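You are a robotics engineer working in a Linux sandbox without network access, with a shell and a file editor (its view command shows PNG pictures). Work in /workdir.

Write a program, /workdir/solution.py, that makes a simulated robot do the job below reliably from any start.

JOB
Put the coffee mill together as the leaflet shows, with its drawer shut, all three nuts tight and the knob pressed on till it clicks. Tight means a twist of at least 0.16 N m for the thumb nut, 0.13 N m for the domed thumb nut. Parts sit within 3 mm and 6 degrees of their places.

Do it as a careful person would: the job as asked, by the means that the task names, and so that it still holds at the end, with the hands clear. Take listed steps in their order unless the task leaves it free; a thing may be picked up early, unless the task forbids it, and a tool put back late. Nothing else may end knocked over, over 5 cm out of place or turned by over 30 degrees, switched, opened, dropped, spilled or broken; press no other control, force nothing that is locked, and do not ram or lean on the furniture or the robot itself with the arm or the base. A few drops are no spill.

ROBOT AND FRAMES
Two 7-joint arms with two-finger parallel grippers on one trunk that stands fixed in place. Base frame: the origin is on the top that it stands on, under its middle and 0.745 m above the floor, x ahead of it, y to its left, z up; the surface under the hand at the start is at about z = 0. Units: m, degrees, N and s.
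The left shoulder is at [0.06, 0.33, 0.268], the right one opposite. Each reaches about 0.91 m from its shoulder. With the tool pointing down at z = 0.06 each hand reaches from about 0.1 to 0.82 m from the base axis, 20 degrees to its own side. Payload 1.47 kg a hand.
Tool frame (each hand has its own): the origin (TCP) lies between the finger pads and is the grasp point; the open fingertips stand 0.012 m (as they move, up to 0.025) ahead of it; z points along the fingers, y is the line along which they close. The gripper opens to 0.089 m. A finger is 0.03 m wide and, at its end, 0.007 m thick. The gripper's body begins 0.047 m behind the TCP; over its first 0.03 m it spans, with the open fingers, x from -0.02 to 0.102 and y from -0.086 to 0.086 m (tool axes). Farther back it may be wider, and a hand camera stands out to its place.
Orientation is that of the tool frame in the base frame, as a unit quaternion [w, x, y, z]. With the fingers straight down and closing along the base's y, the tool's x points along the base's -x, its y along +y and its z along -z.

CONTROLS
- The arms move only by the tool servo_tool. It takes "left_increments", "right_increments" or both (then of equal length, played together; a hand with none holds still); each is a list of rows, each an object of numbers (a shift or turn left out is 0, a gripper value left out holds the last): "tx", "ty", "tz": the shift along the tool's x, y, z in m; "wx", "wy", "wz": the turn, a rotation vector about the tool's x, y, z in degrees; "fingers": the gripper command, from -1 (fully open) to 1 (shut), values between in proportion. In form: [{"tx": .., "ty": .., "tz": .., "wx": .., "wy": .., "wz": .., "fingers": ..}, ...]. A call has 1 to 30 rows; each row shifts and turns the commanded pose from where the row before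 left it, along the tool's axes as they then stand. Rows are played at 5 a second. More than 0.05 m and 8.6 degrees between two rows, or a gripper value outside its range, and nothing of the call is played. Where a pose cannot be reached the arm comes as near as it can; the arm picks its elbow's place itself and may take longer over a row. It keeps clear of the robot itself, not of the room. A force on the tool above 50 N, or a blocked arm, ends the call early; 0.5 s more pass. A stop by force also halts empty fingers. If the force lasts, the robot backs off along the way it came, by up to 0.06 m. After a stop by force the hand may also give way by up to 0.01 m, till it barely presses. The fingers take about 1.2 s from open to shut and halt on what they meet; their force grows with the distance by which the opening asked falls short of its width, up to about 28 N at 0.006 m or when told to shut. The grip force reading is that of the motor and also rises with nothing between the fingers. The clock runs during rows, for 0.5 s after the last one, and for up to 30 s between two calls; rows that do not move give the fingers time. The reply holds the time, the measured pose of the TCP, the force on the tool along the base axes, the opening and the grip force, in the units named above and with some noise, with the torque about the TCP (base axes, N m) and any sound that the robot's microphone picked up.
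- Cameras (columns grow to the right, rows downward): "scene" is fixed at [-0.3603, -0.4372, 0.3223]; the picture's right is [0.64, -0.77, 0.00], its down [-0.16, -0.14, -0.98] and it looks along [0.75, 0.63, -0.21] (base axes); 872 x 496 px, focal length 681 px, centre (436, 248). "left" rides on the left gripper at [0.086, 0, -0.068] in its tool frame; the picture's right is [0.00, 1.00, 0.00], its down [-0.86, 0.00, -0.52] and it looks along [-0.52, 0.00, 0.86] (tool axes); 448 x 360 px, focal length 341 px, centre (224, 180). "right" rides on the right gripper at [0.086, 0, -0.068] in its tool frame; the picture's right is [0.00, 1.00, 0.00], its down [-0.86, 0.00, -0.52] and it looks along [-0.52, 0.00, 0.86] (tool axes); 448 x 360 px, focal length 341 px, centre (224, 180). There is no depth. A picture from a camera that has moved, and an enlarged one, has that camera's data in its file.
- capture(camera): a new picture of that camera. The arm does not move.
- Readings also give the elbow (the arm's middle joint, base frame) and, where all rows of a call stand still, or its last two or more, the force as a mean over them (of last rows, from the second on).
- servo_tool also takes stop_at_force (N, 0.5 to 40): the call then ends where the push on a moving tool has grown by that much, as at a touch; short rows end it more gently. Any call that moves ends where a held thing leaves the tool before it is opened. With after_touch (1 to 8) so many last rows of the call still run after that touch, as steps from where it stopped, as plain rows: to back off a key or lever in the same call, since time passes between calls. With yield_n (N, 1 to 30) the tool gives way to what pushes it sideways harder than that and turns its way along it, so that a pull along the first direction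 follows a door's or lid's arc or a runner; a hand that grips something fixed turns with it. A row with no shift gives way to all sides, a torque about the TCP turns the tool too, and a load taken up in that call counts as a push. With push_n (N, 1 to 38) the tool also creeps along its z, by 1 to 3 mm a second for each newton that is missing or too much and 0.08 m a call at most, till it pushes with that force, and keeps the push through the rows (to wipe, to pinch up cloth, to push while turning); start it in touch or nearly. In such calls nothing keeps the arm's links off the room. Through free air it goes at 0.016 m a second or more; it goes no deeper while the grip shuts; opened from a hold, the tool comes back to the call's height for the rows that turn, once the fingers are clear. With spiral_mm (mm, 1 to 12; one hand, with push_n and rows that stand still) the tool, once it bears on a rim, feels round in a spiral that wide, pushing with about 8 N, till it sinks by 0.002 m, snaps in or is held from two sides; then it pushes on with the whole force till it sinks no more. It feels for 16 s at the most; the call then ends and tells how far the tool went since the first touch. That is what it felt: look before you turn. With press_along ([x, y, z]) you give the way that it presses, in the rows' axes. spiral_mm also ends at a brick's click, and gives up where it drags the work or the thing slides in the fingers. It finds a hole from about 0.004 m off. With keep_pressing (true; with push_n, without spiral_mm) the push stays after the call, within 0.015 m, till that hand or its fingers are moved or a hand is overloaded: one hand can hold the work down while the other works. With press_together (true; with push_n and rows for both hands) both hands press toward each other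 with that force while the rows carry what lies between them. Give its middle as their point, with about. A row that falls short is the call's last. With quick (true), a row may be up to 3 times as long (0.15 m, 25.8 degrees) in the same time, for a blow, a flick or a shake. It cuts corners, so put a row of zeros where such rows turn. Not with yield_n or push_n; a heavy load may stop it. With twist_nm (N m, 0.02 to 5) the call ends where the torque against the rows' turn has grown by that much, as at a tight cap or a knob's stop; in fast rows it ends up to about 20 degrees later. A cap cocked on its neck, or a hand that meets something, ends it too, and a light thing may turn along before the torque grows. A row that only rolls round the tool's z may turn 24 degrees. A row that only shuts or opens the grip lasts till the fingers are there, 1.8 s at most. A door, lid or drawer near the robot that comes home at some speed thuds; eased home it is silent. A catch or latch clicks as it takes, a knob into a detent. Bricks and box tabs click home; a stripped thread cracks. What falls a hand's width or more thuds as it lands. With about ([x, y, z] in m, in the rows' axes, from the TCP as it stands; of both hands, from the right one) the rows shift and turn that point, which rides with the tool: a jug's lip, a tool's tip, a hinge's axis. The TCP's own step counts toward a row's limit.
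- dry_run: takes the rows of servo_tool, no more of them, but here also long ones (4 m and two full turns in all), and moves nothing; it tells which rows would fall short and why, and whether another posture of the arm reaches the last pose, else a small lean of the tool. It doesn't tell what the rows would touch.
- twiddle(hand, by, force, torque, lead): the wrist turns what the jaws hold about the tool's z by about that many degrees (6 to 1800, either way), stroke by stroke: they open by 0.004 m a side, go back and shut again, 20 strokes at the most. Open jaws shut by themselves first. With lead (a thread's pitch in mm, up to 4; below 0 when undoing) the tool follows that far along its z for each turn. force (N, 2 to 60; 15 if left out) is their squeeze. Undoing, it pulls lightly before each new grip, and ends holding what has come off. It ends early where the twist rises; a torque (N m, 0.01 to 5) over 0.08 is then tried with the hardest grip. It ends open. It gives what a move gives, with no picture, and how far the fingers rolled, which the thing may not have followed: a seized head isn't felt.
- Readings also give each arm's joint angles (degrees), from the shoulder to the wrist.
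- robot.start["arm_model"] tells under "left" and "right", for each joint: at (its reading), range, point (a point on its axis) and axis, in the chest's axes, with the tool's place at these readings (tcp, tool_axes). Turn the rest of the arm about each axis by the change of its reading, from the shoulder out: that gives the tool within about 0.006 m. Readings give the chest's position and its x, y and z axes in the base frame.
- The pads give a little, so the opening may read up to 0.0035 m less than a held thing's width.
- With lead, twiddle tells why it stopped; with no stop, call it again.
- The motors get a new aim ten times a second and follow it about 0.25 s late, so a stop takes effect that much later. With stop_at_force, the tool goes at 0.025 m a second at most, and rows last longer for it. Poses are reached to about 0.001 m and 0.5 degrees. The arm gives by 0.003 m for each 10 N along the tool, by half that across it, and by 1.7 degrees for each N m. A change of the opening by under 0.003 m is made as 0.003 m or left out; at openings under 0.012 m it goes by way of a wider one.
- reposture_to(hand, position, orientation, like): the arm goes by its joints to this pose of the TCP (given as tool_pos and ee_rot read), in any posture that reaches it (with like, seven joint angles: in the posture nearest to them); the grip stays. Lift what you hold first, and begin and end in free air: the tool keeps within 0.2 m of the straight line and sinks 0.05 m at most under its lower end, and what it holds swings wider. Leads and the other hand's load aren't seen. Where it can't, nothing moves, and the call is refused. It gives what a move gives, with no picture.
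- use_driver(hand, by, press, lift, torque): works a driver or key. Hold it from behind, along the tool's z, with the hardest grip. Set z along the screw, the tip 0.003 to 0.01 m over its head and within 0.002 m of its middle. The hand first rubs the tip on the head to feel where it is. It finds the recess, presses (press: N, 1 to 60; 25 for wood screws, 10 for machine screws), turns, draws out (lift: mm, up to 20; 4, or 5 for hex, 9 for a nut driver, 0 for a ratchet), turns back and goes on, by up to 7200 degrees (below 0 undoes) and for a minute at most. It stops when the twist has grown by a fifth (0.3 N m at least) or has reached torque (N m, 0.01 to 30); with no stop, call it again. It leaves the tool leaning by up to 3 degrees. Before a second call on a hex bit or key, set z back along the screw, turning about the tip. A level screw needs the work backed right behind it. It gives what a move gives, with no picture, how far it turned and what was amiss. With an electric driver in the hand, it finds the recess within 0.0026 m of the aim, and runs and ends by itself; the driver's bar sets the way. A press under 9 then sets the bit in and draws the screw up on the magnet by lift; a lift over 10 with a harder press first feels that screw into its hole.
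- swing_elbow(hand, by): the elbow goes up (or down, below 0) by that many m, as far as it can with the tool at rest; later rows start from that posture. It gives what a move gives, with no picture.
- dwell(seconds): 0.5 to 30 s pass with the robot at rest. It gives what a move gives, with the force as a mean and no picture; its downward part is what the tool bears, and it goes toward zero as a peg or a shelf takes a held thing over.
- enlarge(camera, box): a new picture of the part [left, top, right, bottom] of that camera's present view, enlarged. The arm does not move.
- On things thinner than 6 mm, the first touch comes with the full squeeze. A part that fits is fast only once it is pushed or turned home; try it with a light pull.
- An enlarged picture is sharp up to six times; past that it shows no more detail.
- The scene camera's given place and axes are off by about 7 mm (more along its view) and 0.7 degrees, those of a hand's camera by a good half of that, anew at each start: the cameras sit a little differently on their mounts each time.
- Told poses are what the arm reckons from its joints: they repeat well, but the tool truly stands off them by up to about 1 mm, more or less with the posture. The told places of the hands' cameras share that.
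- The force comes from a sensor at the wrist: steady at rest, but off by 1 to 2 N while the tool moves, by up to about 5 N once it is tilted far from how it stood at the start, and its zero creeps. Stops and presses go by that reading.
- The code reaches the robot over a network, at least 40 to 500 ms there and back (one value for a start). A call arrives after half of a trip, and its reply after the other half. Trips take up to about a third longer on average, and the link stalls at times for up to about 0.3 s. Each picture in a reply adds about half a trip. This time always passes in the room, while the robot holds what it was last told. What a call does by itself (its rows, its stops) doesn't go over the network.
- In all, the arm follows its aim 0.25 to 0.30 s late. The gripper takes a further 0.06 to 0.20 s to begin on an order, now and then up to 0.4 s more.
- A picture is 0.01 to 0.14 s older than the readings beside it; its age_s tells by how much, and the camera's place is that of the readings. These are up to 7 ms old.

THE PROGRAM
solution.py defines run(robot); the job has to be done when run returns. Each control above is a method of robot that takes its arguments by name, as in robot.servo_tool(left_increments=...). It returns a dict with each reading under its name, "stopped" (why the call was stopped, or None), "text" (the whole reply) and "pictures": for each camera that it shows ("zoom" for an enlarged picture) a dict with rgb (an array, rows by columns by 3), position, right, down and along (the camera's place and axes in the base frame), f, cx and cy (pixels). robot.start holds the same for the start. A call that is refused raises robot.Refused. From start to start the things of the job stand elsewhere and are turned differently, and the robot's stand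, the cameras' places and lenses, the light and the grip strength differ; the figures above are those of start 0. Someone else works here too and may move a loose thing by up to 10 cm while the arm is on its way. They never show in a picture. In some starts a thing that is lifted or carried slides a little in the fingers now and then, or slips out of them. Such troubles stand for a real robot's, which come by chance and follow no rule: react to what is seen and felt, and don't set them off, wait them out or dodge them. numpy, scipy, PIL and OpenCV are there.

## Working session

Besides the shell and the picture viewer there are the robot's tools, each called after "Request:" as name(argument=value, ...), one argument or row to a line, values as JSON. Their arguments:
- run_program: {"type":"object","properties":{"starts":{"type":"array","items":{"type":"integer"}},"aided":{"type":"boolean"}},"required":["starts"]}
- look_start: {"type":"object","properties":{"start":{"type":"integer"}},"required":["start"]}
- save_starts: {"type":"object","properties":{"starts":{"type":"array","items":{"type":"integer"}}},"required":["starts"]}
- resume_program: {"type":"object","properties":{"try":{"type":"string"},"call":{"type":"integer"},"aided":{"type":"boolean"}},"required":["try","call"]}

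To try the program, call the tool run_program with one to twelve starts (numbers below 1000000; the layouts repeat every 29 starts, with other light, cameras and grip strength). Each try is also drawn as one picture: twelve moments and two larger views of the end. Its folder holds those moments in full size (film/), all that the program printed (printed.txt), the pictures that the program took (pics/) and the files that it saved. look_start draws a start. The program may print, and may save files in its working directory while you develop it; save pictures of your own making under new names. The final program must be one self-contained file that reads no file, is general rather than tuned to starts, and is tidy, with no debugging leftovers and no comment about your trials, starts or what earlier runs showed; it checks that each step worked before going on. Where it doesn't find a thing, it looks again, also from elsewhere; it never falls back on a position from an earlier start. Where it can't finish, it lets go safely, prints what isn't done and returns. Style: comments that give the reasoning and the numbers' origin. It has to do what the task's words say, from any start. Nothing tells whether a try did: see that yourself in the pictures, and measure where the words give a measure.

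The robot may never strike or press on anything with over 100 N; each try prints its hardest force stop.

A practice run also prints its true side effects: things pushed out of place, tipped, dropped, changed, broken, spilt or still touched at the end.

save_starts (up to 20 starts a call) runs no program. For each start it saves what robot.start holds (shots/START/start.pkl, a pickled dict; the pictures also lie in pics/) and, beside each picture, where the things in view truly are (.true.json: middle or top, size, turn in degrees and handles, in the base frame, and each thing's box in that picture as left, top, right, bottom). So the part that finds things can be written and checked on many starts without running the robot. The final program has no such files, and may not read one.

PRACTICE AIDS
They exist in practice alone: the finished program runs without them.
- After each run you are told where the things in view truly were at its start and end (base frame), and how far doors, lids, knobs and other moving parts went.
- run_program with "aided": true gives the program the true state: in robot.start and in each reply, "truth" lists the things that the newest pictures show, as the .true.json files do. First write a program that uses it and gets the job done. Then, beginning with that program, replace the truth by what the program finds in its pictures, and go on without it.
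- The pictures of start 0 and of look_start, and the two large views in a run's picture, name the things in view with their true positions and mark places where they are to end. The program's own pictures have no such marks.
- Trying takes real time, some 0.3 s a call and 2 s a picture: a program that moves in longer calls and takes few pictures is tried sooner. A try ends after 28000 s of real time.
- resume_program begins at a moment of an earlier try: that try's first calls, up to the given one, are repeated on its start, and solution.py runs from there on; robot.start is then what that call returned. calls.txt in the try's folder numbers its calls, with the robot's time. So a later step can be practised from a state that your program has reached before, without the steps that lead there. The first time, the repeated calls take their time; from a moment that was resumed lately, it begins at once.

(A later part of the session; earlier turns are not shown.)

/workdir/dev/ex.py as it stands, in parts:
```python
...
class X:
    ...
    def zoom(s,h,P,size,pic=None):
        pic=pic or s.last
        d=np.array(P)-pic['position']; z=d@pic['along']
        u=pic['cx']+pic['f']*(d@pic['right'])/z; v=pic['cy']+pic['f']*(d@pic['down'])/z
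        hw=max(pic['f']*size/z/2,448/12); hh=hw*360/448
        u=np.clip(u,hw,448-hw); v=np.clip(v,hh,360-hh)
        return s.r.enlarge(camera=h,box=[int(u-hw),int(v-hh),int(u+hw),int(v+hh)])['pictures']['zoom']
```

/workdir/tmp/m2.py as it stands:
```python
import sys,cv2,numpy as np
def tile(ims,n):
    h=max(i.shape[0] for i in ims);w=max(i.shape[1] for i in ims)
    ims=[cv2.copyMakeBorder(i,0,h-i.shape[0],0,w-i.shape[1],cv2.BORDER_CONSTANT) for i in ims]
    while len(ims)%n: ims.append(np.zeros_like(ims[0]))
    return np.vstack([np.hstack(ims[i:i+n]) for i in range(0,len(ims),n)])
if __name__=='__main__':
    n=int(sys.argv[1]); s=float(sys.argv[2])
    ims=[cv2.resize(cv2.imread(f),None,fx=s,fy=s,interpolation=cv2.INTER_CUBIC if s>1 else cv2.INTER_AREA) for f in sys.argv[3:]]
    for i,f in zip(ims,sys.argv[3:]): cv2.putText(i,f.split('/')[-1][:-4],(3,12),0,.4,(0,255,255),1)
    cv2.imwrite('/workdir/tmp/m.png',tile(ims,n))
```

```bash
cd /workdir && cat src/e_find.py dev/dv.py solution.py
```

```text
# ---------------------------------------------------------------------------------------------
# Finding things: colour suggests spots, a scan of the edges suggests poses there, and the pose
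# that the pictures bear out best after fitting is taken.
# ---------------------------------------------------------------------------------------------
TABLE = ((60, 660), (-540, 660))  # the x and y that are searched: what the two hands reach
GRID = 4.0
CELLS = np.stack(np.meshgrid(*(np.arange(a, b, GRID) for a, b in TABLE), 0, indexing="ij"), -1)[:, :, 0]


def best_views(pictures, point, blockers, count=4):
    """The pictures that show the point unhidden and most centrally."""
    around = point + 12.0 * np.array([X, -X, Y, -Y, Z])
    ranked = [(-p.shows(around, blockers).sum() + norm((p.project(point) - p.size / 2) / p.size), p) for p in pictures]
    return [p for rank, p in sorted(ranked, key=lambda r: r[0])[:count] if rank < -1]


def stuff_maps(pictures, height, blockers):
    """What the pictures say each cell of the table is made of, if it lies at that height."""
    points = (CELLS + height * Z).reshape(-1, 3)
    total, count = np.zeros((len(points), len(STUFFS)), np.float32), np.full(len(points), 0.5, np.float32)
    for picture in pictures:
        seen = picture.shows(points, blockers)
        total[seen] += picture.stuff_at(points[seen])
        count[seen] += 1
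    return (total / count[:, None]).reshape(*CELLS.shape[:2], -1)


def anchor(shape):
    """The middle of a shape's coloured faces, which is what the maps show of it."""
    return shape.skin[shape.stuff != "wood"].mean(0)


def spots(shape, levels, count):
    """Where the maps hold the shape's colours, in its size, with other colours round about."""
    half = int(shape.radius / GRID) + 8
    coloured, merit = shape.stuff != "wood", 0
    for spin in np.arange(0, shape.period or 1, 15):
        flat = apply(turn(Z, spin), shape.skin - anchor(shape))[:, :2]
        i, j = np.clip(np.rint(flat / GRID).astype(int) + half, 0, 2 * half).T
        stencils = {}
        for stuff in set(shape.stuff[coloured]):
            inside = np.zeros((2 * half + 1,) * 2, np.float32)
            inside[i[shape.stuff == stuff], j[shape.stuff == stuff]] = 1
            around = cv2.dilate(inside, np.ones((9, 9))) - cv2.dilate(inside, np.ones((3, 3)))
            stencils[STUFFS.index(stuff)] = np.sqrt(inside.sum()) * (inside / inside.sum() - around / around.sum())
        for maps in levels:
            merit = np.maximum(merit, sum(cv2.filter2D(maps[..., k], -1, s) for k, s in stencils.items()))
    # Parts lie on wood, so a spot amid cloth or beyond the table's edge counts for less.
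    nearby = cv2.blur(levels[0], (2 * half + 5,) * 2)
    merit = merit * (nearby[..., 0] + 0.02) / (nearby.sum(-1) + 0.02)
    peaks = np.argwhere((merit == ndimage.maximum_filter(merit, 9)) & (merit > 0.1 * merit.max()))
    peaks = peaks[np.argsort(-merit[tuple(peaks.T)])[:count]]
    return peaks * GRID + [TABLE[0][0], TABLE[1][0]]


def attitudes(shape, least, most):
    """The ways a shape may be turned, with its axis between so many degrees off the vertical."""
    step = np.clip(560 / shape.radius, 6, 24)  # about 10 mm at its far end
    spins = np.arange(0, shape.period, step) if shape.period else [0]
    tilt_step = 20 if shape.period else step
    for tilt in np.linspace(least, most, int(np.ceil((most - least) / tilt_step)) + 1):
        count = max(1, round(360 * np.sin(np.radians(tilt)) / tilt_step))
        for bearing, spin in itertools.product(np.arange(count) * 360 / count, spins):
            yield turn(Z, bearing) @ turn(Y, tilt) @ turn(Z, spin - bearing)


def lowest(shape, pose):
    return float((shape.points @ pose[2, :3]).min() + pose[2, 3])


def tilt_of(pose):
    return angle(pose[:3, 2], Z)


def guesses(shape, spot, pictures, tilts, blockers, reach=15.0, heights=(0, 19), count=4):
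    """The likeliest poses of a shape that rests near the spot, on the table or on a board."""
    within = np.clip(shape.radius / 16, 1.8, 5)
    shifts = lattice(1.4 * within, (-reach, reach), (-reach, reach), heights)
    found = []
    for pose in attitudes(shape, *tilts):
        x, y, _ = apply(pose, anchor(shape))
        pose = shift(spot[0] - x, spot[1] - y, -lowest(shape, pose)) @ pose
        merit = scan(shape, pose, shifts, pictures, within, blockers)
        found.append((merit.max(), shift(shifts[merit.argmax()]) @ pose))
    found.sort(key=lambda f: -f[0])
    return [pose for _, pose in found[:count]]


def belief(shape, pose, pictures, blockers):
    """How well edges and colours bear a pose out: true ones get over 0.5, false ones well under."""
    if lowest(shape, pose) < -4:
        return 0.0
    colour = min(1.0, colour_match(shape, pose, pictures, blockers) / 0.4)
    return agreement(shape, pose, pictures, blockers) * colour


def settle(shape, poses, pictures, blockers, slack=None):
    """Fits the shape from each of the poses, and gives the best belief with its pose."""
    reaches = (5, 3.5, 2.5, 2, 1.5, 1.2, 0.8, 0.6)[0 if shape.radius > 40 else 2:]
    fitted = [fit(shape, pose, pictures, reaches, slack, blockers) for pose in poses]
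    return max(((belief(shape, pose, pictures, blockers), pose) for pose in fitted), key=lambda f: f[0])


FLAT = (10, 10, 1, 0.2, 0.2, 10)  # slack for what stands flat on the table


def find_flat(shape, pictures, blockers, spins, count):
    """For big things that colour doesn't give away: poses from a scan of the whole table, the best first."""
    shifts = lattice(11, *((a - 360, b - 360) for a, b in TABLE), (0, 0))
    poses = [shift(360, 360) @ turn(Z, spin) for spin in spins]
    merit = np.array([scan(shape, pose, shifts, pictures, 7, most=50) for pose in poses])
    found = []
    for _ in range(count):
        turned, moved = np.unravel_index(merit.argmax(), merit.shape)
        alike = np.abs(wrap(np.subtract(spins, spins[turned]), 180)) < 40
        merit[np.ix_(alike, norm(shifts - shifts[moved], axis=1) < 100)] = -1
        pose = fit(shape, shift(shifts[moved]) @ poses[turned], pictures, (9, 6, 4), FLAT, blockers)
        # Long edges fit anywhere along their length, so it is slid both ways till the others fit too.
        for axis in (0, 1, 0):
            slides = np.outer(np.arange(-180, 181, 3), pose[:3, axis])
            pose = shift(slides[scan(shape, pose, slides, pictures, 3, blockers, 200).argmax()]) @ pose
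        pose = fit(shape, pose, pictures, (5, 3, 2, 1.5), FLAT, blockers)
        found.append((agreement(shape, pose, pictures, blockers, 1.0), pose))
    return sorted(found, key=lambda f: -f[0])


def overlap(shape, pose, solids):
    """How deep the shape would reach into other things."""
    points = apply(pose, shape.skin)
    return -min((other.distance(apply(inv(at), points)).min() for other, at in solids), default=0.0)


def recognise(shape, spot, pictures, tilts, blockers, heights=(0, 19)):
    """The belief in the shape's best pose near that spot, and that pose."""
    if not pictures:
        return 0.0, None
    reach = 15 if shape.radius < 50 else 22
    sure, pose = settle(shape, guesses(shape, spot, pictures, tilts, blockers, reach, heights), pictures, blockers)
    return (sure if overlap(shape, pose, blockers) < 4 else 0.0), pose


def footprint(shape, pose, margin):
    """The cells of the table that a thing covers."""
    cells = np.rint((apply(pose, shape.skin)[:, :2] - CELLS[0, 0, :2]) / GRID).astype(int)
    cells = cells[((cells >= 0) & (cells < CELLS.shape[:2])).all(1)]
    free = np.ones(CELLS.shape[:2], np.uint8)
    free[tuple(cells.T)] = 0
    return cv2.distanceTransform(free, cv2.DIST_L2, 3) * GRID <= margin


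class Thing:
    def __init__(self, name, shape, pose=None, sites=()):
        self.name, self.shape, self.pose, self.sites = name, shape, pose, sites
        self.fitted = False  # whether it is in the mill

    @property
    def middle(self):
        return apply(self.pose, self.shape.middle)


class Scene:
    """What is known to stand where."""

    SURE = 0.55  # in close pictures, true poses get 0.6 to 0.9, and a wrong shape hardly 0.5

    def __init__(self, parts, shoulders):
        self.case, self.leaflet = Thing("case", CASE), Thing("leaflet", LEAFLET)
        self.parts, self.boards = parts, []
        self.fixtures = [Thing("robot", FOOT, np.eye(4))] + [Thing("robot", ARM_BASE, shift(*s[:2])) for s in shoulders]
        self.bare = np.zeros(CELLS.shape[:2], bool)

    def blockers(self, *but):
        things = (self.case, self.leaflet, *self.fixtures, *self.parts)
        return [(t.shape, t.pose) for t in things if t.pose is not None and t not in but]

    def solids(self, *but):
        return self.blockers(*but) + [(t.shape, t.pose) for t in self.boards]

    @property
    def mill(self):
        return [self.case] + [part for part in self.parts if part.fitted]

    def move_mill(self, pose):
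        for part in self.mill[1:]:
            part.pose = pose @ inv(self.case.pose) @ part.pose
        self.case.pose = pose

    def find_case(self, pictures):
        best = (0.35, None)
        for spot in spots(CASE, [stuff_maps(pictures, CASE_TOP, ())], 4):
            views = best_views(pictures, np.r_[spot, CASE_TOP], (), 5)
            if views and best[0] < self.SURE:
                poses = guesses(CASE, spot, views, (0, 0), (), 28, (CASE.low[2],) * 2, 8)
                best = max(best, settle(CASE, poses, views, (), FLAT), key=lambda f: f[0])
        if best[1] is not None:
            self.move_mill(best[1])
        return best[1] is not None

    def find_surroundings(self, pictures):
        sure, pose = find_flat(LEAFLET, pictures, self.blockers(self.leaflet), range(-24, 25, 3), 4)[0]
        self.leaflet.pose = pose if sure > 0.3 else self.leaflet.pose
        blockers, self.boards, tops = self.blockers(), [], [HOLDER, BATTENS]
        for sure, pose in find_flat(BOARD, pictures, blockers, range(-90, 90, 6), 10):
            if tops and sure > 0.35 and all(norm(pose[:2, 3] - board.pose[:2, 3]) > 235 for board in self.boards):
                # What stands on a board tells which of the two it is, and which way round.
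                kinds = [(top, pose @ turn(Z, spin)) for top in tops for spin in (0, 180)]
                top, pose = max(kinds, key=lambda kind: agreement(*kind, pictures, blockers, 1.5))
                tops.remove(top)
                self.boards += [Thing("board", BOARD, pose), Thing("stand", top, pose)]

    def find_parts(self, pictures, look_closer):
        """Looks for the parts whose places aren't known.

        What stands upright and plain to see is taken first, which leaves few spots for the rest.
        """
        levels = [stuff_maps(pictures, height, self.blockers()) for height in (8, 20, 32)]

        def account_for(shape, pose):
            for maps in levels:
                maps[footprint(shape, pose, 8)] = 0

        for blocker in self.blockers():
            account_for(*blocker)
        for tilts, count in (((0, 0), 3), ((0, 40), 5), ((50, 180), 3)):
            for part in sorted((p for p in self.parts if p.pose is None), key=lambda p: -p.shape.radius):
                shape = part.shape
                # A round part has few ways to lie, so all of them are tried early.
                ways = (0, 180) if not shape.period and (shape.radius < 30 or tilts[1]) else tilts
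                for spot in spots(shape, levels, count):
                    blockers, point = self.blockers(), np.r_[spot, 15]
                    if not tilts[1]:
                        sure, pose = recognise(shape, spot, best_views(pictures, point, blockers), ways, blockers)
                        if sure < 0.5:
                            continue
                        point = apply(pose, shape.middle)
                    sure, pose = recognise(shape, spot, look_closer(point, shape.radius + 14), ways, blockers)
                    trace("candidate", part.name, spot, ways, round(sure, 2))
                    if sure > self.SURE:
                        part.pose = pose
                        account_for(shape, pose)
                        break
        self.levels = levels
"""dev helpers: loads src pieces into one namespace"""
import glob,pickle,sys,json,time,os
_ns=globals()
for _f in sorted(glob.glob('/workdir/src/*.py')):
    exec(compile(open(_f).read(),_f,'exec'),_ns)
sys.path.insert(0,'/workdir/tmp')
from m2 import tile
np.set_printoptions(precision=2,suppress=True,linewidth=170)
def toolpose(s,h):
    q=s[h+'_ee_rot']; T=shift(np.array(s[h+'_tool_pos'])*1000); T[:3,:3]=Rotation.from_quat([*q[1:],q[0]]).as_matrix(); return T
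def overlay(pic,items,k=2,flip=True,most=900,gain=1.0,crop=None):
    im=cv2.resize(np.clip(pic.rgb[:,:,::-1]*gain,0,255).astype(np.uint8),None,fx=k,fy=k,interpolation=cv2.INTER_CUBIC)
    for sh,po in items:
        _,px,_=outline(sh,po,pic,most)
        for u,v in px: 
            a,b=int(round((u+.5)*k-.5)),int(round((v+.5)*k-.5))
            im[b,a]=(0,255,0)
            if k>1.4: im[b,a-1]=(0,255,0)
    if crop is not None:
        c=pic.project(crop[0])*k; r=int(crop[1]*pic.scale(crop[0])*k)
        im=cv2.resize(cv2.getRectSubPix(im,(2*r,2*r),(float(c[0]),float(c[1]))),(crop[2],crop[2]),interpolation=cv2.INTER_AREA)
    return im[::-1,::-1].copy() if flip else im
def show(ims,n,f='/workdir/tmp/m.png'): cv2.imwrite(f,tile(list(ims),n))
def label(im,t):
    for i,l in enumerate(str(t).split('\n')): cv2.putText(im,l,(3,13+14*i),0,.42,(0,255,255),1)
    return im
from scipy.spatial import cKDTree
def shapefit(make,P,groups,free=None,reaches=(3,2,1.2,.8,.6,.5,.4),mounts=None,slack=(10,10,10,20,20,20),cell=.5,most=700,verbose=True,psig=3):
    """groups: list of [pose, pictures, (slack)]; mounts: dict key->4x4 to be refined (pictures have .key)"""
    P=dict(P); free=list(P) if free is None else free; keys=list(mounts or {})
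    ng=len(groups); n=len(free)+6*ng+6*len(keys)
    firsts=[g[0].copy() for g in groups]
    for reach in reaches:
        S=Shape(*make(P),cell=cell)
        L0=np.concatenate([p.lines() for p in make(P)])
        cnt=np.ceil(norm(L0[:,1]-L0[:,0],axis=1)/(2.5*cell)).astype(int); sh=np.concatenate([(np.arange(k)+.5)/k for k in cnt])[:,None]
        def dense(L): L=np.repeat(L,cnt,0); return L[:,0]+sh*(L[:,1]-L[:,0])
        D0=dense(L0); tree=cKDTree(D0); dD=[]
        for k in free:
            L1=np.concatenate([p.lines() for p in make({**P,k:P[k]+.001})]); dD.append((dense(L1)-D0)/.001)
        R,O,W=[],[],[]
        prior=np.zeros(n); pull=np.zeros(n); prior[:len(free)]=1/psig**2
        for gi,g in enumerate(groups):
            pose,pics=g[:2]; mid=apply(pose,S.middle); o=len(free)+6*gi
            prior[o:o+6]=1/np.array(g[2] if len(g)>2 else slack,float)**2
            pull[o:o+6]=prior[o:o+6]*np.r_[apply(firsts[gi],S.middle)-mid,rotvec(firsts[gi]@inv(pose))]
            for p in pics:
                x,d,off,c=match(S,pose,p,reach,most)
                if not len(x): continue
                r=np.zeros((len(x),n)); idx=tree.query(apply(inv(pose),x))[1]
                for j in range(len(free)): r[:,j]=((dD[j][idx]@pose[:3,:3].T)*d).sum(1)
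                r[:,o:o+6]=motion_rows(x,d,mid)
                if keys:
                    m=len(free)+6*ng+6*keys.index(p.key); A=p.pose[:3,:3]
                    r[:,m:m+6]=-motion_rows((x-p.eye)@A,d@A,np.zeros(3))
                R.append(r);O.append(off);W.append(c)
        prior[len(free)+6*ng:]=np.tile([1/25]*3+[1]*3,len(keys))
        R,O,W=map(np.concatenate,(R,O,W))
        st=solve(R,O,W/(2*reach)**2,np.diag(prior),pull,.4*reach)
        for j,k in enumerate(free): P[k]+=st[j]
        for gi,g in enumerate(groups):
            s=st[len(free)+6*gi:][:6]; g[0]=shift(s[:3])@spun(g[0],apply(g[0],S.middle),s[3:])
        for ki,k in enumerate(keys):
            s=st[len(free)+6*ng+6*ki:][:6]; mounts[k]=mounts[k]@shift(s[:3])@turn(s[3:])
        if keys:
            for g in groups:
                for p in g[1]: p.set_mount(mounts[p.key])
    if verbose:
        print({k:round(float(v),2) for k,v in P.items()}); e=np.abs(O-R@st)
        print('median resid',np.median(e[W>.5]).round(3),'clear',W.mean().round(2))
        for g in groups: print(' pose',g[0][:3,3],rotvec(g[0]))
        for k in keys: print(' mount',k,mounts[k][:3,3],rotvec(mounts[k]))
    return P,Shape(*make(P),cell=cell)

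def load(run,mounts=None):
    L=pickle.load(open(f'/workdir/runs/{run}/log.pkl','rb')); out=[]
    for e in L:
        t=dict(rgb=cv2.imdecode(e['rgb'],1),f=e['f'],cx=e['centre'][0]+.5,cy=e['centre'][1]+.5,position=e['told'][:3,3]/1000,right=e['told'][:3,0],down=e['told'][:3,1],along=e['told'][:3,2])
        p=Picture(t,e['tool'],(mounts or {}).get(e['hand'],np.eye(4)),fingers(e['tool'],e['opening'])); p.name,p.key,p.opening,p.c=e['name'],e['hand'],e['opening'],e.get('c'); out.append(p)
    return out
def truth(s):
    T={}
    for f in glob.glob(f'/workdir/shots/{s%29}/pics/*.true.json'):
        for t in json.load(open(f))['things']: T[t['name'],tuple(t['centre'])]=t
    return list(T.values())
RUNS=sorted(d.split('/')[-2] for d in glob.glob('/workdir/runs/009*/log.pkl')+glob.glob('/workdir/runs/010*/log.pkl'))
NAMES={'grounds drawer':DRAWER,'burr spindle':SPINDLE,'burr ring':RING,'copper hopper':HOPPER,'bridge bar':BRIDGE,'half lid':LID,'notched wheel':WHEEL,'mill crank':CRANK,'thumb nut':NUT,'crank knob':KNOB,'domed thumb nut':DOME}
def tilt(T): return angle(T[:3,2],Z)
_T={'n':0,'robot':None}
def trace(*a,show=None):
    rb=_T['robot']; tag=''
    if show is not None and rb is not None:
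        _T['n']+=1; tag=f"[v{_T['n']}]"
        ims=[overlay(p,show[1],1,most=350) for p in show[0]]; cv2.imwrite(f"v{_T['n']}.jpg",tile(ims,len(ims)))
    print(f"#{rb.n}" if rb else '',*[round(float(x),2) if isinstance(x,(float,np.floating)) else np.round(x,1) if isinstance(x,np.ndarray) else x for x in a],tag,flush=True)
class Counted:
    def __init__(s,robot,n=0): s._r=robot; s.n=n; s.start=robot.start; s.Refused=robot.Refused; _T['robot']=s; s.last=None
    def __getattr__(s,k):
        f=getattr(s._r,k)
        def g(**kw):
            s.n+=1; a={x:(f'{len(y)} rows' if x.endswith('increments') else y) for x,y in kw.items()}
            try: s.last=r=f(**kw)
            except s.Refused as e:
                open('log.txt','a').write(f'#{s.n} {k} {a} REFUSED {e}\n'); raise
            t=r.get('text',''); t=t[:t.find('truth')] if 'truth' in t else t
            open('log.txt','a').write(f'#{s.n} {k} {a} stopped={r.get("stopped")} | '+t.replace('\n',' | ')+'\n'); return r
        return g
def save(b,name):
    sc=b.scene; kind=lambda t:[k for k in('BOARD','HOLDER','BATTENS') if _ns[k] is t.shape][0]
    st=dict(parts=[(p.pose,p.fitted) for p in sc.parts],case=sc.case.pose,leaflet=sc.leaflet.pose,boards=[(kind(t),t.pose) for t in sc.boards],bare=sc.bare,cloth=getattr(sc,'cloth',None),
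      hands=[{k:(sc.parts.index(v) if k=='part' and v else v) for k,v in vars(h).items() if k not in('robot','readings','joints')} for h in b.hands],readings={k:v for k,v in b.hands[0].readings.items() if k!='pictures'})
    b.hands[0].servo([{}]); n=_T['robot'].n
    pickle.dump(st,open(f'state_{name}.pkl','wb')); print(f'=== saved {name} at call {n}  t={b.hands[0].readings["t"]} cpu={time.process_time():.0f}',flush=True)
def restore(robot,path,cls,start):
    st=pickle.load(open(path,'rb')); s0=pickle.load(open(f'/workdir/shots/{start%29}/start.pkl','rb'))
    robot.start={**s0,**st['readings'],**{k:v for k,v in robot.start.items() if k!='pictures' and v is not None}}; robot.start['pictures']=st.get('wide') or s0['pictures']
    b=cls(robot); sc=b.scene
    for p,(T,f) in zip(sc.parts,st['parts']): p.pose,p.fitted=T,f
    sc.case.pose,sc.leaflet.pose,sc.bare=st['case'],st['leaflet'],st['bare']; sc.boards=[Thing(k,_ns[k],T) for k,T in st['boards']]
    if st.get('cloth') is not None: sc.cloth=st['cloth']
    for h,d in zip(b.hands,st['hands']):
        vars(h).update(d); h.part=sc.parts[d['part']] if d['part'] is not None else None
    return b
def report(b):
    for p in b.scene.parts: print(p.name,'MISSING' if p.pose is None else (p.middle.round().tolist(),round(tilt_of(p.pose))),end='; ')
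    print([ (t.pose[:2,3].round().tolist(),t.shape is HOLDER) for t in b.scene.boards[1::2]],None if b.scene.leaflet.pose is None else b.scene.leaflet.pose[:2,3])
def runpic(f,mount=np.eye(4),opening=FULL_OPEN,wood=None):
    j=json.load(open(f[:-4]+'.json')); j['rgb']=cv2.imread(f)[:,:,::-1].copy()
    p=Picture(j,None,mount,(),wood); p.tool=p.told@inv(CAMERA); p.blockers=fingers(p.tool,opening); p.file=f; return p
def runsurvey(run,state='found'):
    st=pickle.load(open(f'/workdir/runs/{run}/state_{state}.pkl','rb')); P=[]
    for h in st['hands']:
        P+=[runpic(f,h['mount'],wood=h['wood']) for f in sorted(glob.glob(f'/workdir/runs/{run}/pics/*_{h["name"]}.png'))[1:9]]
    return P,st
def logpics(run):
    """pictures of a run with call number, hand and opening, matched to log.txt"""
    d=glob.glob(f'/workdir/runs/{run}*')[0]; import re
    files=[f for f in sorted(glob.glob(d+'/pics/*.png'),key=lambda f:int(os.path.basename(f).split('_')[0])) if not os.path.basename(f).startswith('000')]
    ev=[]; op={'left':FULL_OPEN,'right':FULL_OPEN}
    for l in open(d+'/log.txt'):
        for h in op:
            m=re.search(h+r'_gripper_width: ([-0-9.]+)',l)
            if m: op[h]=float(np.clip(1000*float(m.group(1)),0,FULL_OPEN))
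        m=re.match(r"#(\d+) (capture|enlarge) \{'camera': '(\w+)'",l)
        if m and 'REFUSED' not in l: ev.append((int(m.group(1)),m.group(3),op.get(m.group(3))))
    return {n:(f,h,o) for (n,h,o),f in zip(ev,files[-len(ev):])}
def getpics(run,calls,st):
    L=logpics(run); H={h['name']:h for h in st['hands']}; out=[]
    for n in calls:
        if n in L:
            f,h,o=L[n]; p=runpic(f,H[h]['mount'],o,H[h]['wood']); p.key=h; p.n=n; p.f0=p.f; out.append(p)
    return out
import os; os.environ['OMP_NUM_THREADS']=os.environ['OPENBLAS_NUM_THREADS']='1'
import sys; sys.path.insert(0,'/workdir/dev')
from dv import *
def run(robot):
    robot=Counted(robot,164); t0=time.time()
    b=restore(robot,'/workdir/runs/019_start7/state_found.pkl',Job,7)
    for i,part in enumerate(b.scene.parts[:5]):
        seat=b.seat_for(part); plan=b.choose(part,seat); b.pick(part,plan); hand=plan.hand
        b.hover(hand,seat,plan.index)
        (b.lower if i else b.slide_in)(hand,seat,plan.index)
        b.let_go(hand,plan.width); part.fitted=True; due=seat.places[plan.index]
        if i==0: hand=b.shut_drawer(part); due=shift(-64,0,10)
        b.inspect(hand,part,due)
        save(b,f's{i}'); print('real',time.time()-t0)
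```

```bash
cd /workdir; ls runs; ls runs/020_start7 | head -80; cat tmp/lg.py; cat tmp/t8.py
```

```text
003_start11
004_start11
005_start3
006_start1
007_start3
008_start3
009_start0
009_start2
010_start1
010_start14
010_start19
010_start23
010_start25
010_start26
010_start27
010_start9
011_start0
012_start0
013_start7
014_start7
015_start7
016_start7
017_start7
018_start7
019_start7
020_start7
calls.txt
film
film.png
log.txt
pics
printed.txt
solution.py
state_s0.pkl
state_s1.pkl
state_s2.pkl
state_s3.pkl
state_s4.pkl
v1.jpg
v10.jpg
v11.jpg
v12.jpg
v13.jpg
v14.jpg
v15.jpg
v16.jpg
v17.jpg
v18.jpg
v19.jpg
v2.jpg
v20.jpg
v21.jpg
v22.jpg
v23.jpg
v24.jpg
v25.jpg
v26.jpg
v27.jpg
v28.jpg
v29.jpg
v3.jpg
v30.jpg
v31.jpg
v32.jpg
v33.jpg
v34.jpg
v35.jpg
v4.jpg
v5.jpg
v6.jpg
v7.jpg
v8.jpg
v9.jpg
import sys,re
run,a,b=sys.argv[1],int(sys.argv[2]),int(sys.argv[3])
import glob
for l in open(glob.glob(f'/workdir/runs/{run}*/log.txt')[0]):
    n=int(l.split()[0][1:])
    if not a<=n<=b: continue
    head,_,rest=l.partition(' | '); h='left' if 'left' in head else 'right'
    if 'enlarge' in head or 'capture' in head: continue
    f=[x.strip() for x in rest.split(' | ')]
    keep=[x.replace(h+'_','') for x in f if x.startswith(('t:',)+tuple(h+'_'+k for k in('tool_pos','wrist_force','wrist_torque','gripper_w')+(('joint',) if len(sys.argv)>4 else ())))]
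    other=[x for x in f if not re.match(r'(t:|left|right|chest|$)',x)]
    print(head.replace('_increments','').replace('stopped=None','')[:200],*keep,*other)
import sys; sys.path.insert(0,'/workdir/dev')
from dv import *
st=pickle.load(open('runs/019_start7/state_found.pkl','rb'))
for h in st['hands']:
    C=[p for p in getpics('019',range(1,71),st) if p.key==h['name'] and 'zoom' in p.file]
    tips=[(pose,p) for p in C[:3] for _,pose in p.blockers]
    for p in C[:3]: p.blockers=[]
    c0=st['case'].copy(); c0[2,3]=0
    case,m=calibrate(h['mount'],c0,C[3:],tips); case2,m2=calibrate(h['mount'],c0,C[3:],[])
    print(h['name'],h['mount'][:3,3],'->',m[:3,3],rotvec(m),case[:3,3],agreement(CASE,case,C[3:]),'no tips',m2[:3,3],rotvec(m2),case2[:3,3]); h['mount']=m
P=[x[0] for x in st['parts']]
for sh,T,calls,z in ((DRAWER,P[0],range(165,175),10),(SPINDLE,P[1],range(245,256),0.5),(RING,P[2],range(308,320),10),(HOPPER,P[3],range(375,386),10),(BRIDGE,P[4],range(443,455),18),
     (RING,shift(348.3,89.6,66.3),range(362,373),66),(HOPPER,shift(348.3,89.6,80),range(430,442),80),(BRIDGE,shift(348.3,89.6,122),range(489,501),122),(CASE,shift(348.3,89.6,0),range(271,281),0),(CASE,shift(348.3,89.6,0),range(335,347),0)):
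    Q=getpics('020',calls,st); T=fit(sh,spun(T,T[:3,3],swing(T[:3,2],Z)),Q,slack=(5,5,5,.01,.01,5)); print(len(Q),T[:3,3],'dz',round(T[2,3]-z,2),round(agreement(sh,T,Q),2))
```

View /workdir/start0/pics/000_scene.png

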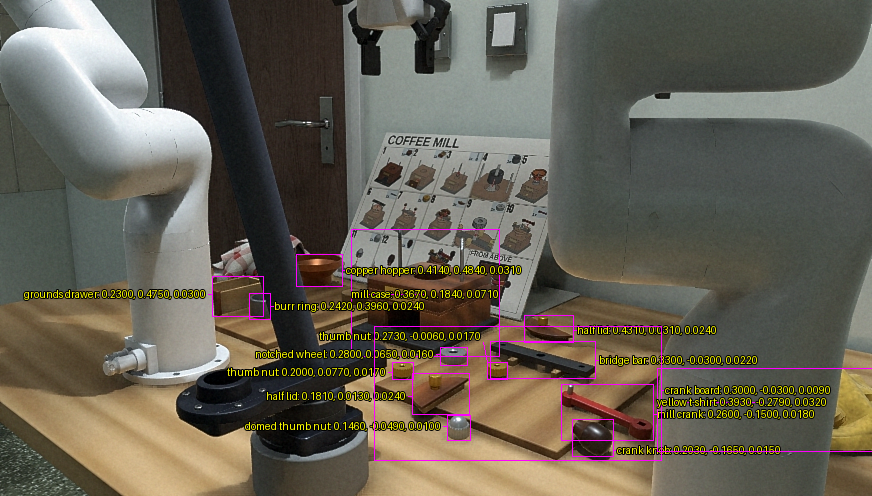

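```bash
cd /workdir && ls -la tmp | head -100; ls runs/003_start11/pics runs/004_start11/pics | head -80; cat runs/020_start7/printed.txt | tail -70
```

```text
total 5664
drwxr-xr-x 3 agent agent    4096 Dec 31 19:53 .
drwxr-xr-x 9 agent agent    4096 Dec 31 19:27 ..
-rw-r--r-- 1 agent agent     457 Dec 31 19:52 M7.pkl
drwxr-xr-x 2 agent agent    4096 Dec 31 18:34 __pycache__
-rw-r--r-- 1 agent agent    1580 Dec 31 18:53 b1.py
-rw-r--r-- 1 agent agent    1588 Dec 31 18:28 cal1.py
-rw-r--r-- 1 agent agent    1667 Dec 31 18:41 cal2.py
-rw-r--r-- 1 agent agent     889 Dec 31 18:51 cal3.py
-rw-r--r-- 1 agent agent    1858 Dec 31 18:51 cases.pkl
-rw-r--r-- 1 agent agent    2472 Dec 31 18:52 col.py
-rw-r--r-- 1 agent agent     734 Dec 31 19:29 drv1.py
-rw-r--r-- 1 agent agent     360 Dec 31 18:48 f1.py
-rw-r--r-- 1 agent agent    2840 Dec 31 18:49 f2.py
-rw-r--r-- 1 agent agent     976 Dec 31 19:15 fd.py
-rw-r--r-- 1 agent agent    1364 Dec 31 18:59 fd2.py
-rw-r--r-- 1 agent agent     795 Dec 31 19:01 fd3.py
-rw-r--r-- 1 agent agent     922 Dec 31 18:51 lab.py
-rw-r--r-- 1 agent agent   23951 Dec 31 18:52 labels.pkl
-rw-r--r-- 1 agent agent     719 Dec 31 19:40 lg.py
-rw-r--r-- 1 agent agent 2272997 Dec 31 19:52 m.png
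-rw-r--r-- 1 agent agent 3327599 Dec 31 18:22 m1.png
-rw-r--r-- 1 agent agent     687 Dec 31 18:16 m2.py
-rw-r--r-- 1 agent agent     588 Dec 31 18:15 mont.py
-rw-r--r-- 1 agent agent     457 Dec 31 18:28 mount3.pkl
-rw-r--r-- 1 agent agent    3549 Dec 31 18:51 mounts.pkl
-rw-r--r-- 1 agent agent    1372 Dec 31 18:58 o0
-rw-r--r-- 1 agent agent    2031 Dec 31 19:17 o0.txt
-rw-r--r-- 1 agent agent    1377 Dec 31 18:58 o1
-rw-r--r-- 1 agent agent    1694 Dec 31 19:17 o1.txt
-rw-r--r-- 1 agent agent    1275 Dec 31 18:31 parts1.py
-rw-r--r-- 1 agent agent    4265 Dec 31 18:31 parts2.py
-rw-r--r-- 1 agent agent     360 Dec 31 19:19 patch.py
-rw-r--r-- 1 agent agent     676 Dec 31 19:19 pl.py
-rw-r--r-- 1 agent agent    1753 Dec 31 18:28 rect.py
-rw-r--r-- 1 agent agent     166 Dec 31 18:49 s1.py
-rw-r--r-- 1 agent agent     502 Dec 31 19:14 t1.py
-rw-r--r-- 1 agent agent     452 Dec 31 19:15 t2.py
-rw-r--r-- 1 agent agent    1100 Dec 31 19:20 t3.py
-rw-r--r-- 1 agent agent    1265 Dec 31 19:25 t4.py
-rw-r--r-- 1 agent agent     610 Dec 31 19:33 t5.py
-rw-r--r-- 1 agent agent     881 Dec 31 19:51 t6.py
-rw-r--r-- 1 agent agent    1768 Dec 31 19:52 t7.py
-rw-r--r-- 1 agent agent    1238 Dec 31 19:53 t8.py
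-rw-r--r-- 1 agent agent     598 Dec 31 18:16 tab.py
runs/003_start11/pics:
000_left.json
000_left.png
000_right.json
000_right.png
000_scene.json
000_scene.png
002_left.json
002_left.png
003_zoom.json
003_zoom.png
004_zoom.json
004_zoom.png
005_zoom.json
005_zoom.png
006_zoom.json
006_zoom.png
007_zoom.json
007_zoom.png
008_zoom.json
008_zoom.png

runs/004_start11/pics:
000_left.json
000_left.png
000_right.json
000_right.png
000_scene.json
000_scene.png
005_left.json
005_left.png
006_zoom.json
006_zoom.png
008_left.json
008_left.png
009_zoom.json
009_zoom.png
012_left.json
012_left.png
013_zoom.json
013_zoom.png
015_left.json
015_left.png
016_zoom.json
016_zoom.png
019_left.json
019_left.png
020_zoom.json
020_zoom.png
022_left.json
022_left.png
023_zoom.json
023_zoom.png
026_left.json
026_left.png
027_zoom.json
027_zoom.png
029_left.json
029_left.png
030_zoom.json
030_zoom.png
033_left.json
033_left.png
034_zoom.json
034_zoom.png
#164 plan drawer left 0.6 tilts 14 15 rolls -30 -120 grip [23.1  0.  35.8] 14 
#174 before pick 0.66 [-0.5  0.3  0.8] 0.0 [v1]
#182 gripped 55.9 56 [-0.8 -0.2  0.5] 
#183 in hand 0.67 [-0.6  0.2  0.3] [ 0.2  0.3 -0. ] [v2]
#184 lifted 55.9 [-0.5 -0.3 -0.4] 
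#189 in hand 0.7 [-0.9  0.1  0.3] [0.1 0.3 0.1] [v3]
#199 case 0.72 [ 0.4 -0.9  0.7] [v4]
#199 base 0.66 [-0.  -0.1  0.1] [v5]
#200 in hand 0.71 [-1.   0.   0.2] [0.1 0.3 0.2] [v6]
#205 plinth [-0.  -0.6  1.6] [1.1 0.1 0. ] 
#215 fed [ 0. -0.  0.] -3.7 [ 0.9  0.  -0.8] [ 3.1 -0.1 -0.5] 
#226 pushed right [-1.9  0.  -0.3] [-2.3  0.   0.6] 
#239 inspect drawer 0.61 [ 0.1 -0.5  1.6] [ 0.  0. -0.] [v7]
=== saved s0 at call 240  t=359.9 cpu=4
real 89.2252585887909
#240 plan spindle left 0.0 tilts 0 0 rolls -104 -95 grip [-0.  -0.  81.8] 14 
#255 before pick 0.7 [-0.5 -0.6  2. ] 0.0 [v8]
#263 gripped 9.9 9.8 [0.  0.2 0.4] 
#264 in hand 0.72 [ 0.  -0.1  0.1] [-0.6  0.2  0.3] [v9]
#265 lifted 9.9 [-0.2 -0.1 -1.2] 
#270 in hand 0.74 [ 0.3 -0.2 -0. ] [-0.4 -0.3  0.8] [v10]
#280 case 0.76 [-2.2 -0.3  0.2] [v11]
#280 base 0.75 [ 0.1 -0.   0.4] [v12]
#281 in hand 0.7 [-0.1 -0.2 -0.1] [-0.4 -0.3  0.5] [v13]
#296 fed [0. 0. 0.] 1.4 [ 0.2 -1.5  0.1] [0.1 0.1 1.4] 
#306 inspect spindle 0.67 [-0.4 -0.3  1.7] [ 0.   0.  -1.3] [v14]
=== saved s1 at call 307  t=444.6 cpu=6
real 160.18067693710327
#307 plan burr ring left 3.4 tilts 30 30 rolls 92 30 grip [-0.3  1.1 44. ] 14 
#319 before pick 0.86 [0.6 0.4 0.2] 0.0 [v15]
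#327 gripped 46.0 46 [0.8 1.6 0.7] 
#328 in hand 0.87 [ 0.1  0.8 -0.4] [ 0.4 -0.1  0.2] [v16]
#329 lifted 46.0 [ 0.3  1.5 -1. ] 
#334 in hand 0.93 [ 0.3  0.6 -0.5] [ 0.3 -0.2  0.5] [v17]
#346 case 0.83 [ 0.8 -0.4 -0.4] [v18]
#346 base 0.83 [-0.   0.1  0.1] [v19]
#347 in hand 0.93 [ 0.3  0.6 -1. ] [ 0.3 -0.1  0.5] [v20]
#358 fed [-0.  0. -0.] 0.0 [-1.3  0.4  0.5] [-0.3  0.3  0. ] 
#372 inspect burr ring 0.89 [-0.2 -0.   0.7] [-0.  -0.   0.6] [v21]
=== saved s2 at call 373  t=533.1 cpu=15
real 242.4630630016327
#373 plan hopper left 1.3 tilts 0 0 rolls -78 -29 grip [-41.9 -11.2  57.6] 14 
#385 before pick 0.66 [-0.2 -0.4  1. ] 0.0 [v22]
#393 gripped 5.5 5.2 [0.2 0.1 0.3] 
#394 in hand 0.61 [0.3 0.3 0.3] [ 0.5 -0.1  0.3] [v23]
#395 lifted 5.5 [ 0.   0.1 -1.4] 
#400 in hand 0.51 [0.  0.4 0.6] [ 0.  -0.5  0.3] [v24]
#412 case 0.75 [-0.   0.1  0.1] [v25]
#412 base 0.71 [-0.  -0.1  0.1] [v26]
#413 in hand 0.51 [0.5 0.4 0.8] [-0.  -0.5  0.3] [v27]
#428 fed [-0.  0. -0.] 1.7 [-0.1  0.6  0.4] [ 0.3 -0.8  1.7] 
#441 inspect hopper 0.78 [-0.3 -1.7  1.5] [ 0.   0.1 -0.9] [v28]
=== saved s3 at call 442  t=622.2 cpu=22
real 332.8933701515198
#442 plan bridge bar left 0.2 tilts 1 0 rolls -35 -50 grip [-0.  -0.  22.3] 14 
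#454 before pick 0.82 [-0.7 -0.7  1.7] 1.8 [v29]
#462 gripped 22.1 22 [0.2 0.7 0. ] 
#463 in hand 0.82 [-0.8 -0.3  0.2] [-0.6 -0.5 -0.1] [v30]
#464 lifted 22.1 [ 0.5  0.1 -1.7] 
#469 in hand 0.83 [-0.7 -0.2  0.7] [-0.7 -0.7  0.2] [v31]
#481 case 0.8 [-0.1  0.1  0.2] [v32]
#481 base 0.79 [-0.  0.  0.] [v33]
#482 in hand 0.83 [-0.7 -0.4  0.4] [-1.  -0.7  0.2] [v34]
#486 fed [ 0.  0. -0.] 0.9 [ 0.1 -0.3  0.1] [ 0.3 -1.2  0.9] 
#500 inspect bridge bar 0.76 [ 0.8 -1.5  1.4] [ 0.1 -1.9  0.2] [v35]
=== saved s4 at call 501  t=691.2 cpu=24
real 403.7725510597229
```

```bash
cd /workdir && cat tmp/m2.py; python3 - <<'E'
import cv2,glob
for f in sorted(glob.glob('/workdir/runs/003_start11/pics/*zoom.png')): print(f,cv2.imread(f).shape)
E
python3 tmp/m2.py 3 1 runs/003_start11/pics/00[3-8]_zoom.png
```

```text
import sys,cv2,numpy as np
def tile(ims,n):
    h=max(i.shape[0] for i in ims);w=max(i.shape[1] for i in ims)
    ims=[cv2.copyMakeBorder(i,0,h-i.shape[0],0,w-i.shape[1],cv2.BORDER_CONSTANT) for i in ims]
    while len(ims)%n: ims.append(np.zeros_like(ims[0]))
    return np.vstack([np.hstack(ims[i:i+n]) for i in range(0,len(ims),n)])
if __name__=='__main__':
    n=int(sys.argv[1]); s=float(sys.argv[2])
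    ims=[cv2.resize(cv2.imread(f),None,fx=s,fy=s,interpolation=cv2.INTER_CUBIC if s>1 else cv2.INTER_AREA) for f in sys.argv[3:]]
    for i,f in zip(ims,sys.argv[3:]): cv2.putText(i,f.split('/')[-1][:-4],(3,12),0,.4,(0,255,255),1)
    cv2.imwrite('/workdir/tmp/m.png',tile(ims,n))
/workdir/runs/003_start11/pics/003_zoom.png (360, 448, 3)
/workdir/runs/003_start11/pics/004_zoom.png (360, 448, 3)
/workdir/runs/003_start11/pics/005_zoom.png (360, 448, 3)
/workdir/runs/003_start11/pics/006_zoom.png (360, 448, 3)
/workdir/runs/003_start11/pics/007_zoom.png (360, 448, 3)
/workdir/runs/003_start11/pics/008_zoom.png (496, 872, 3)
```

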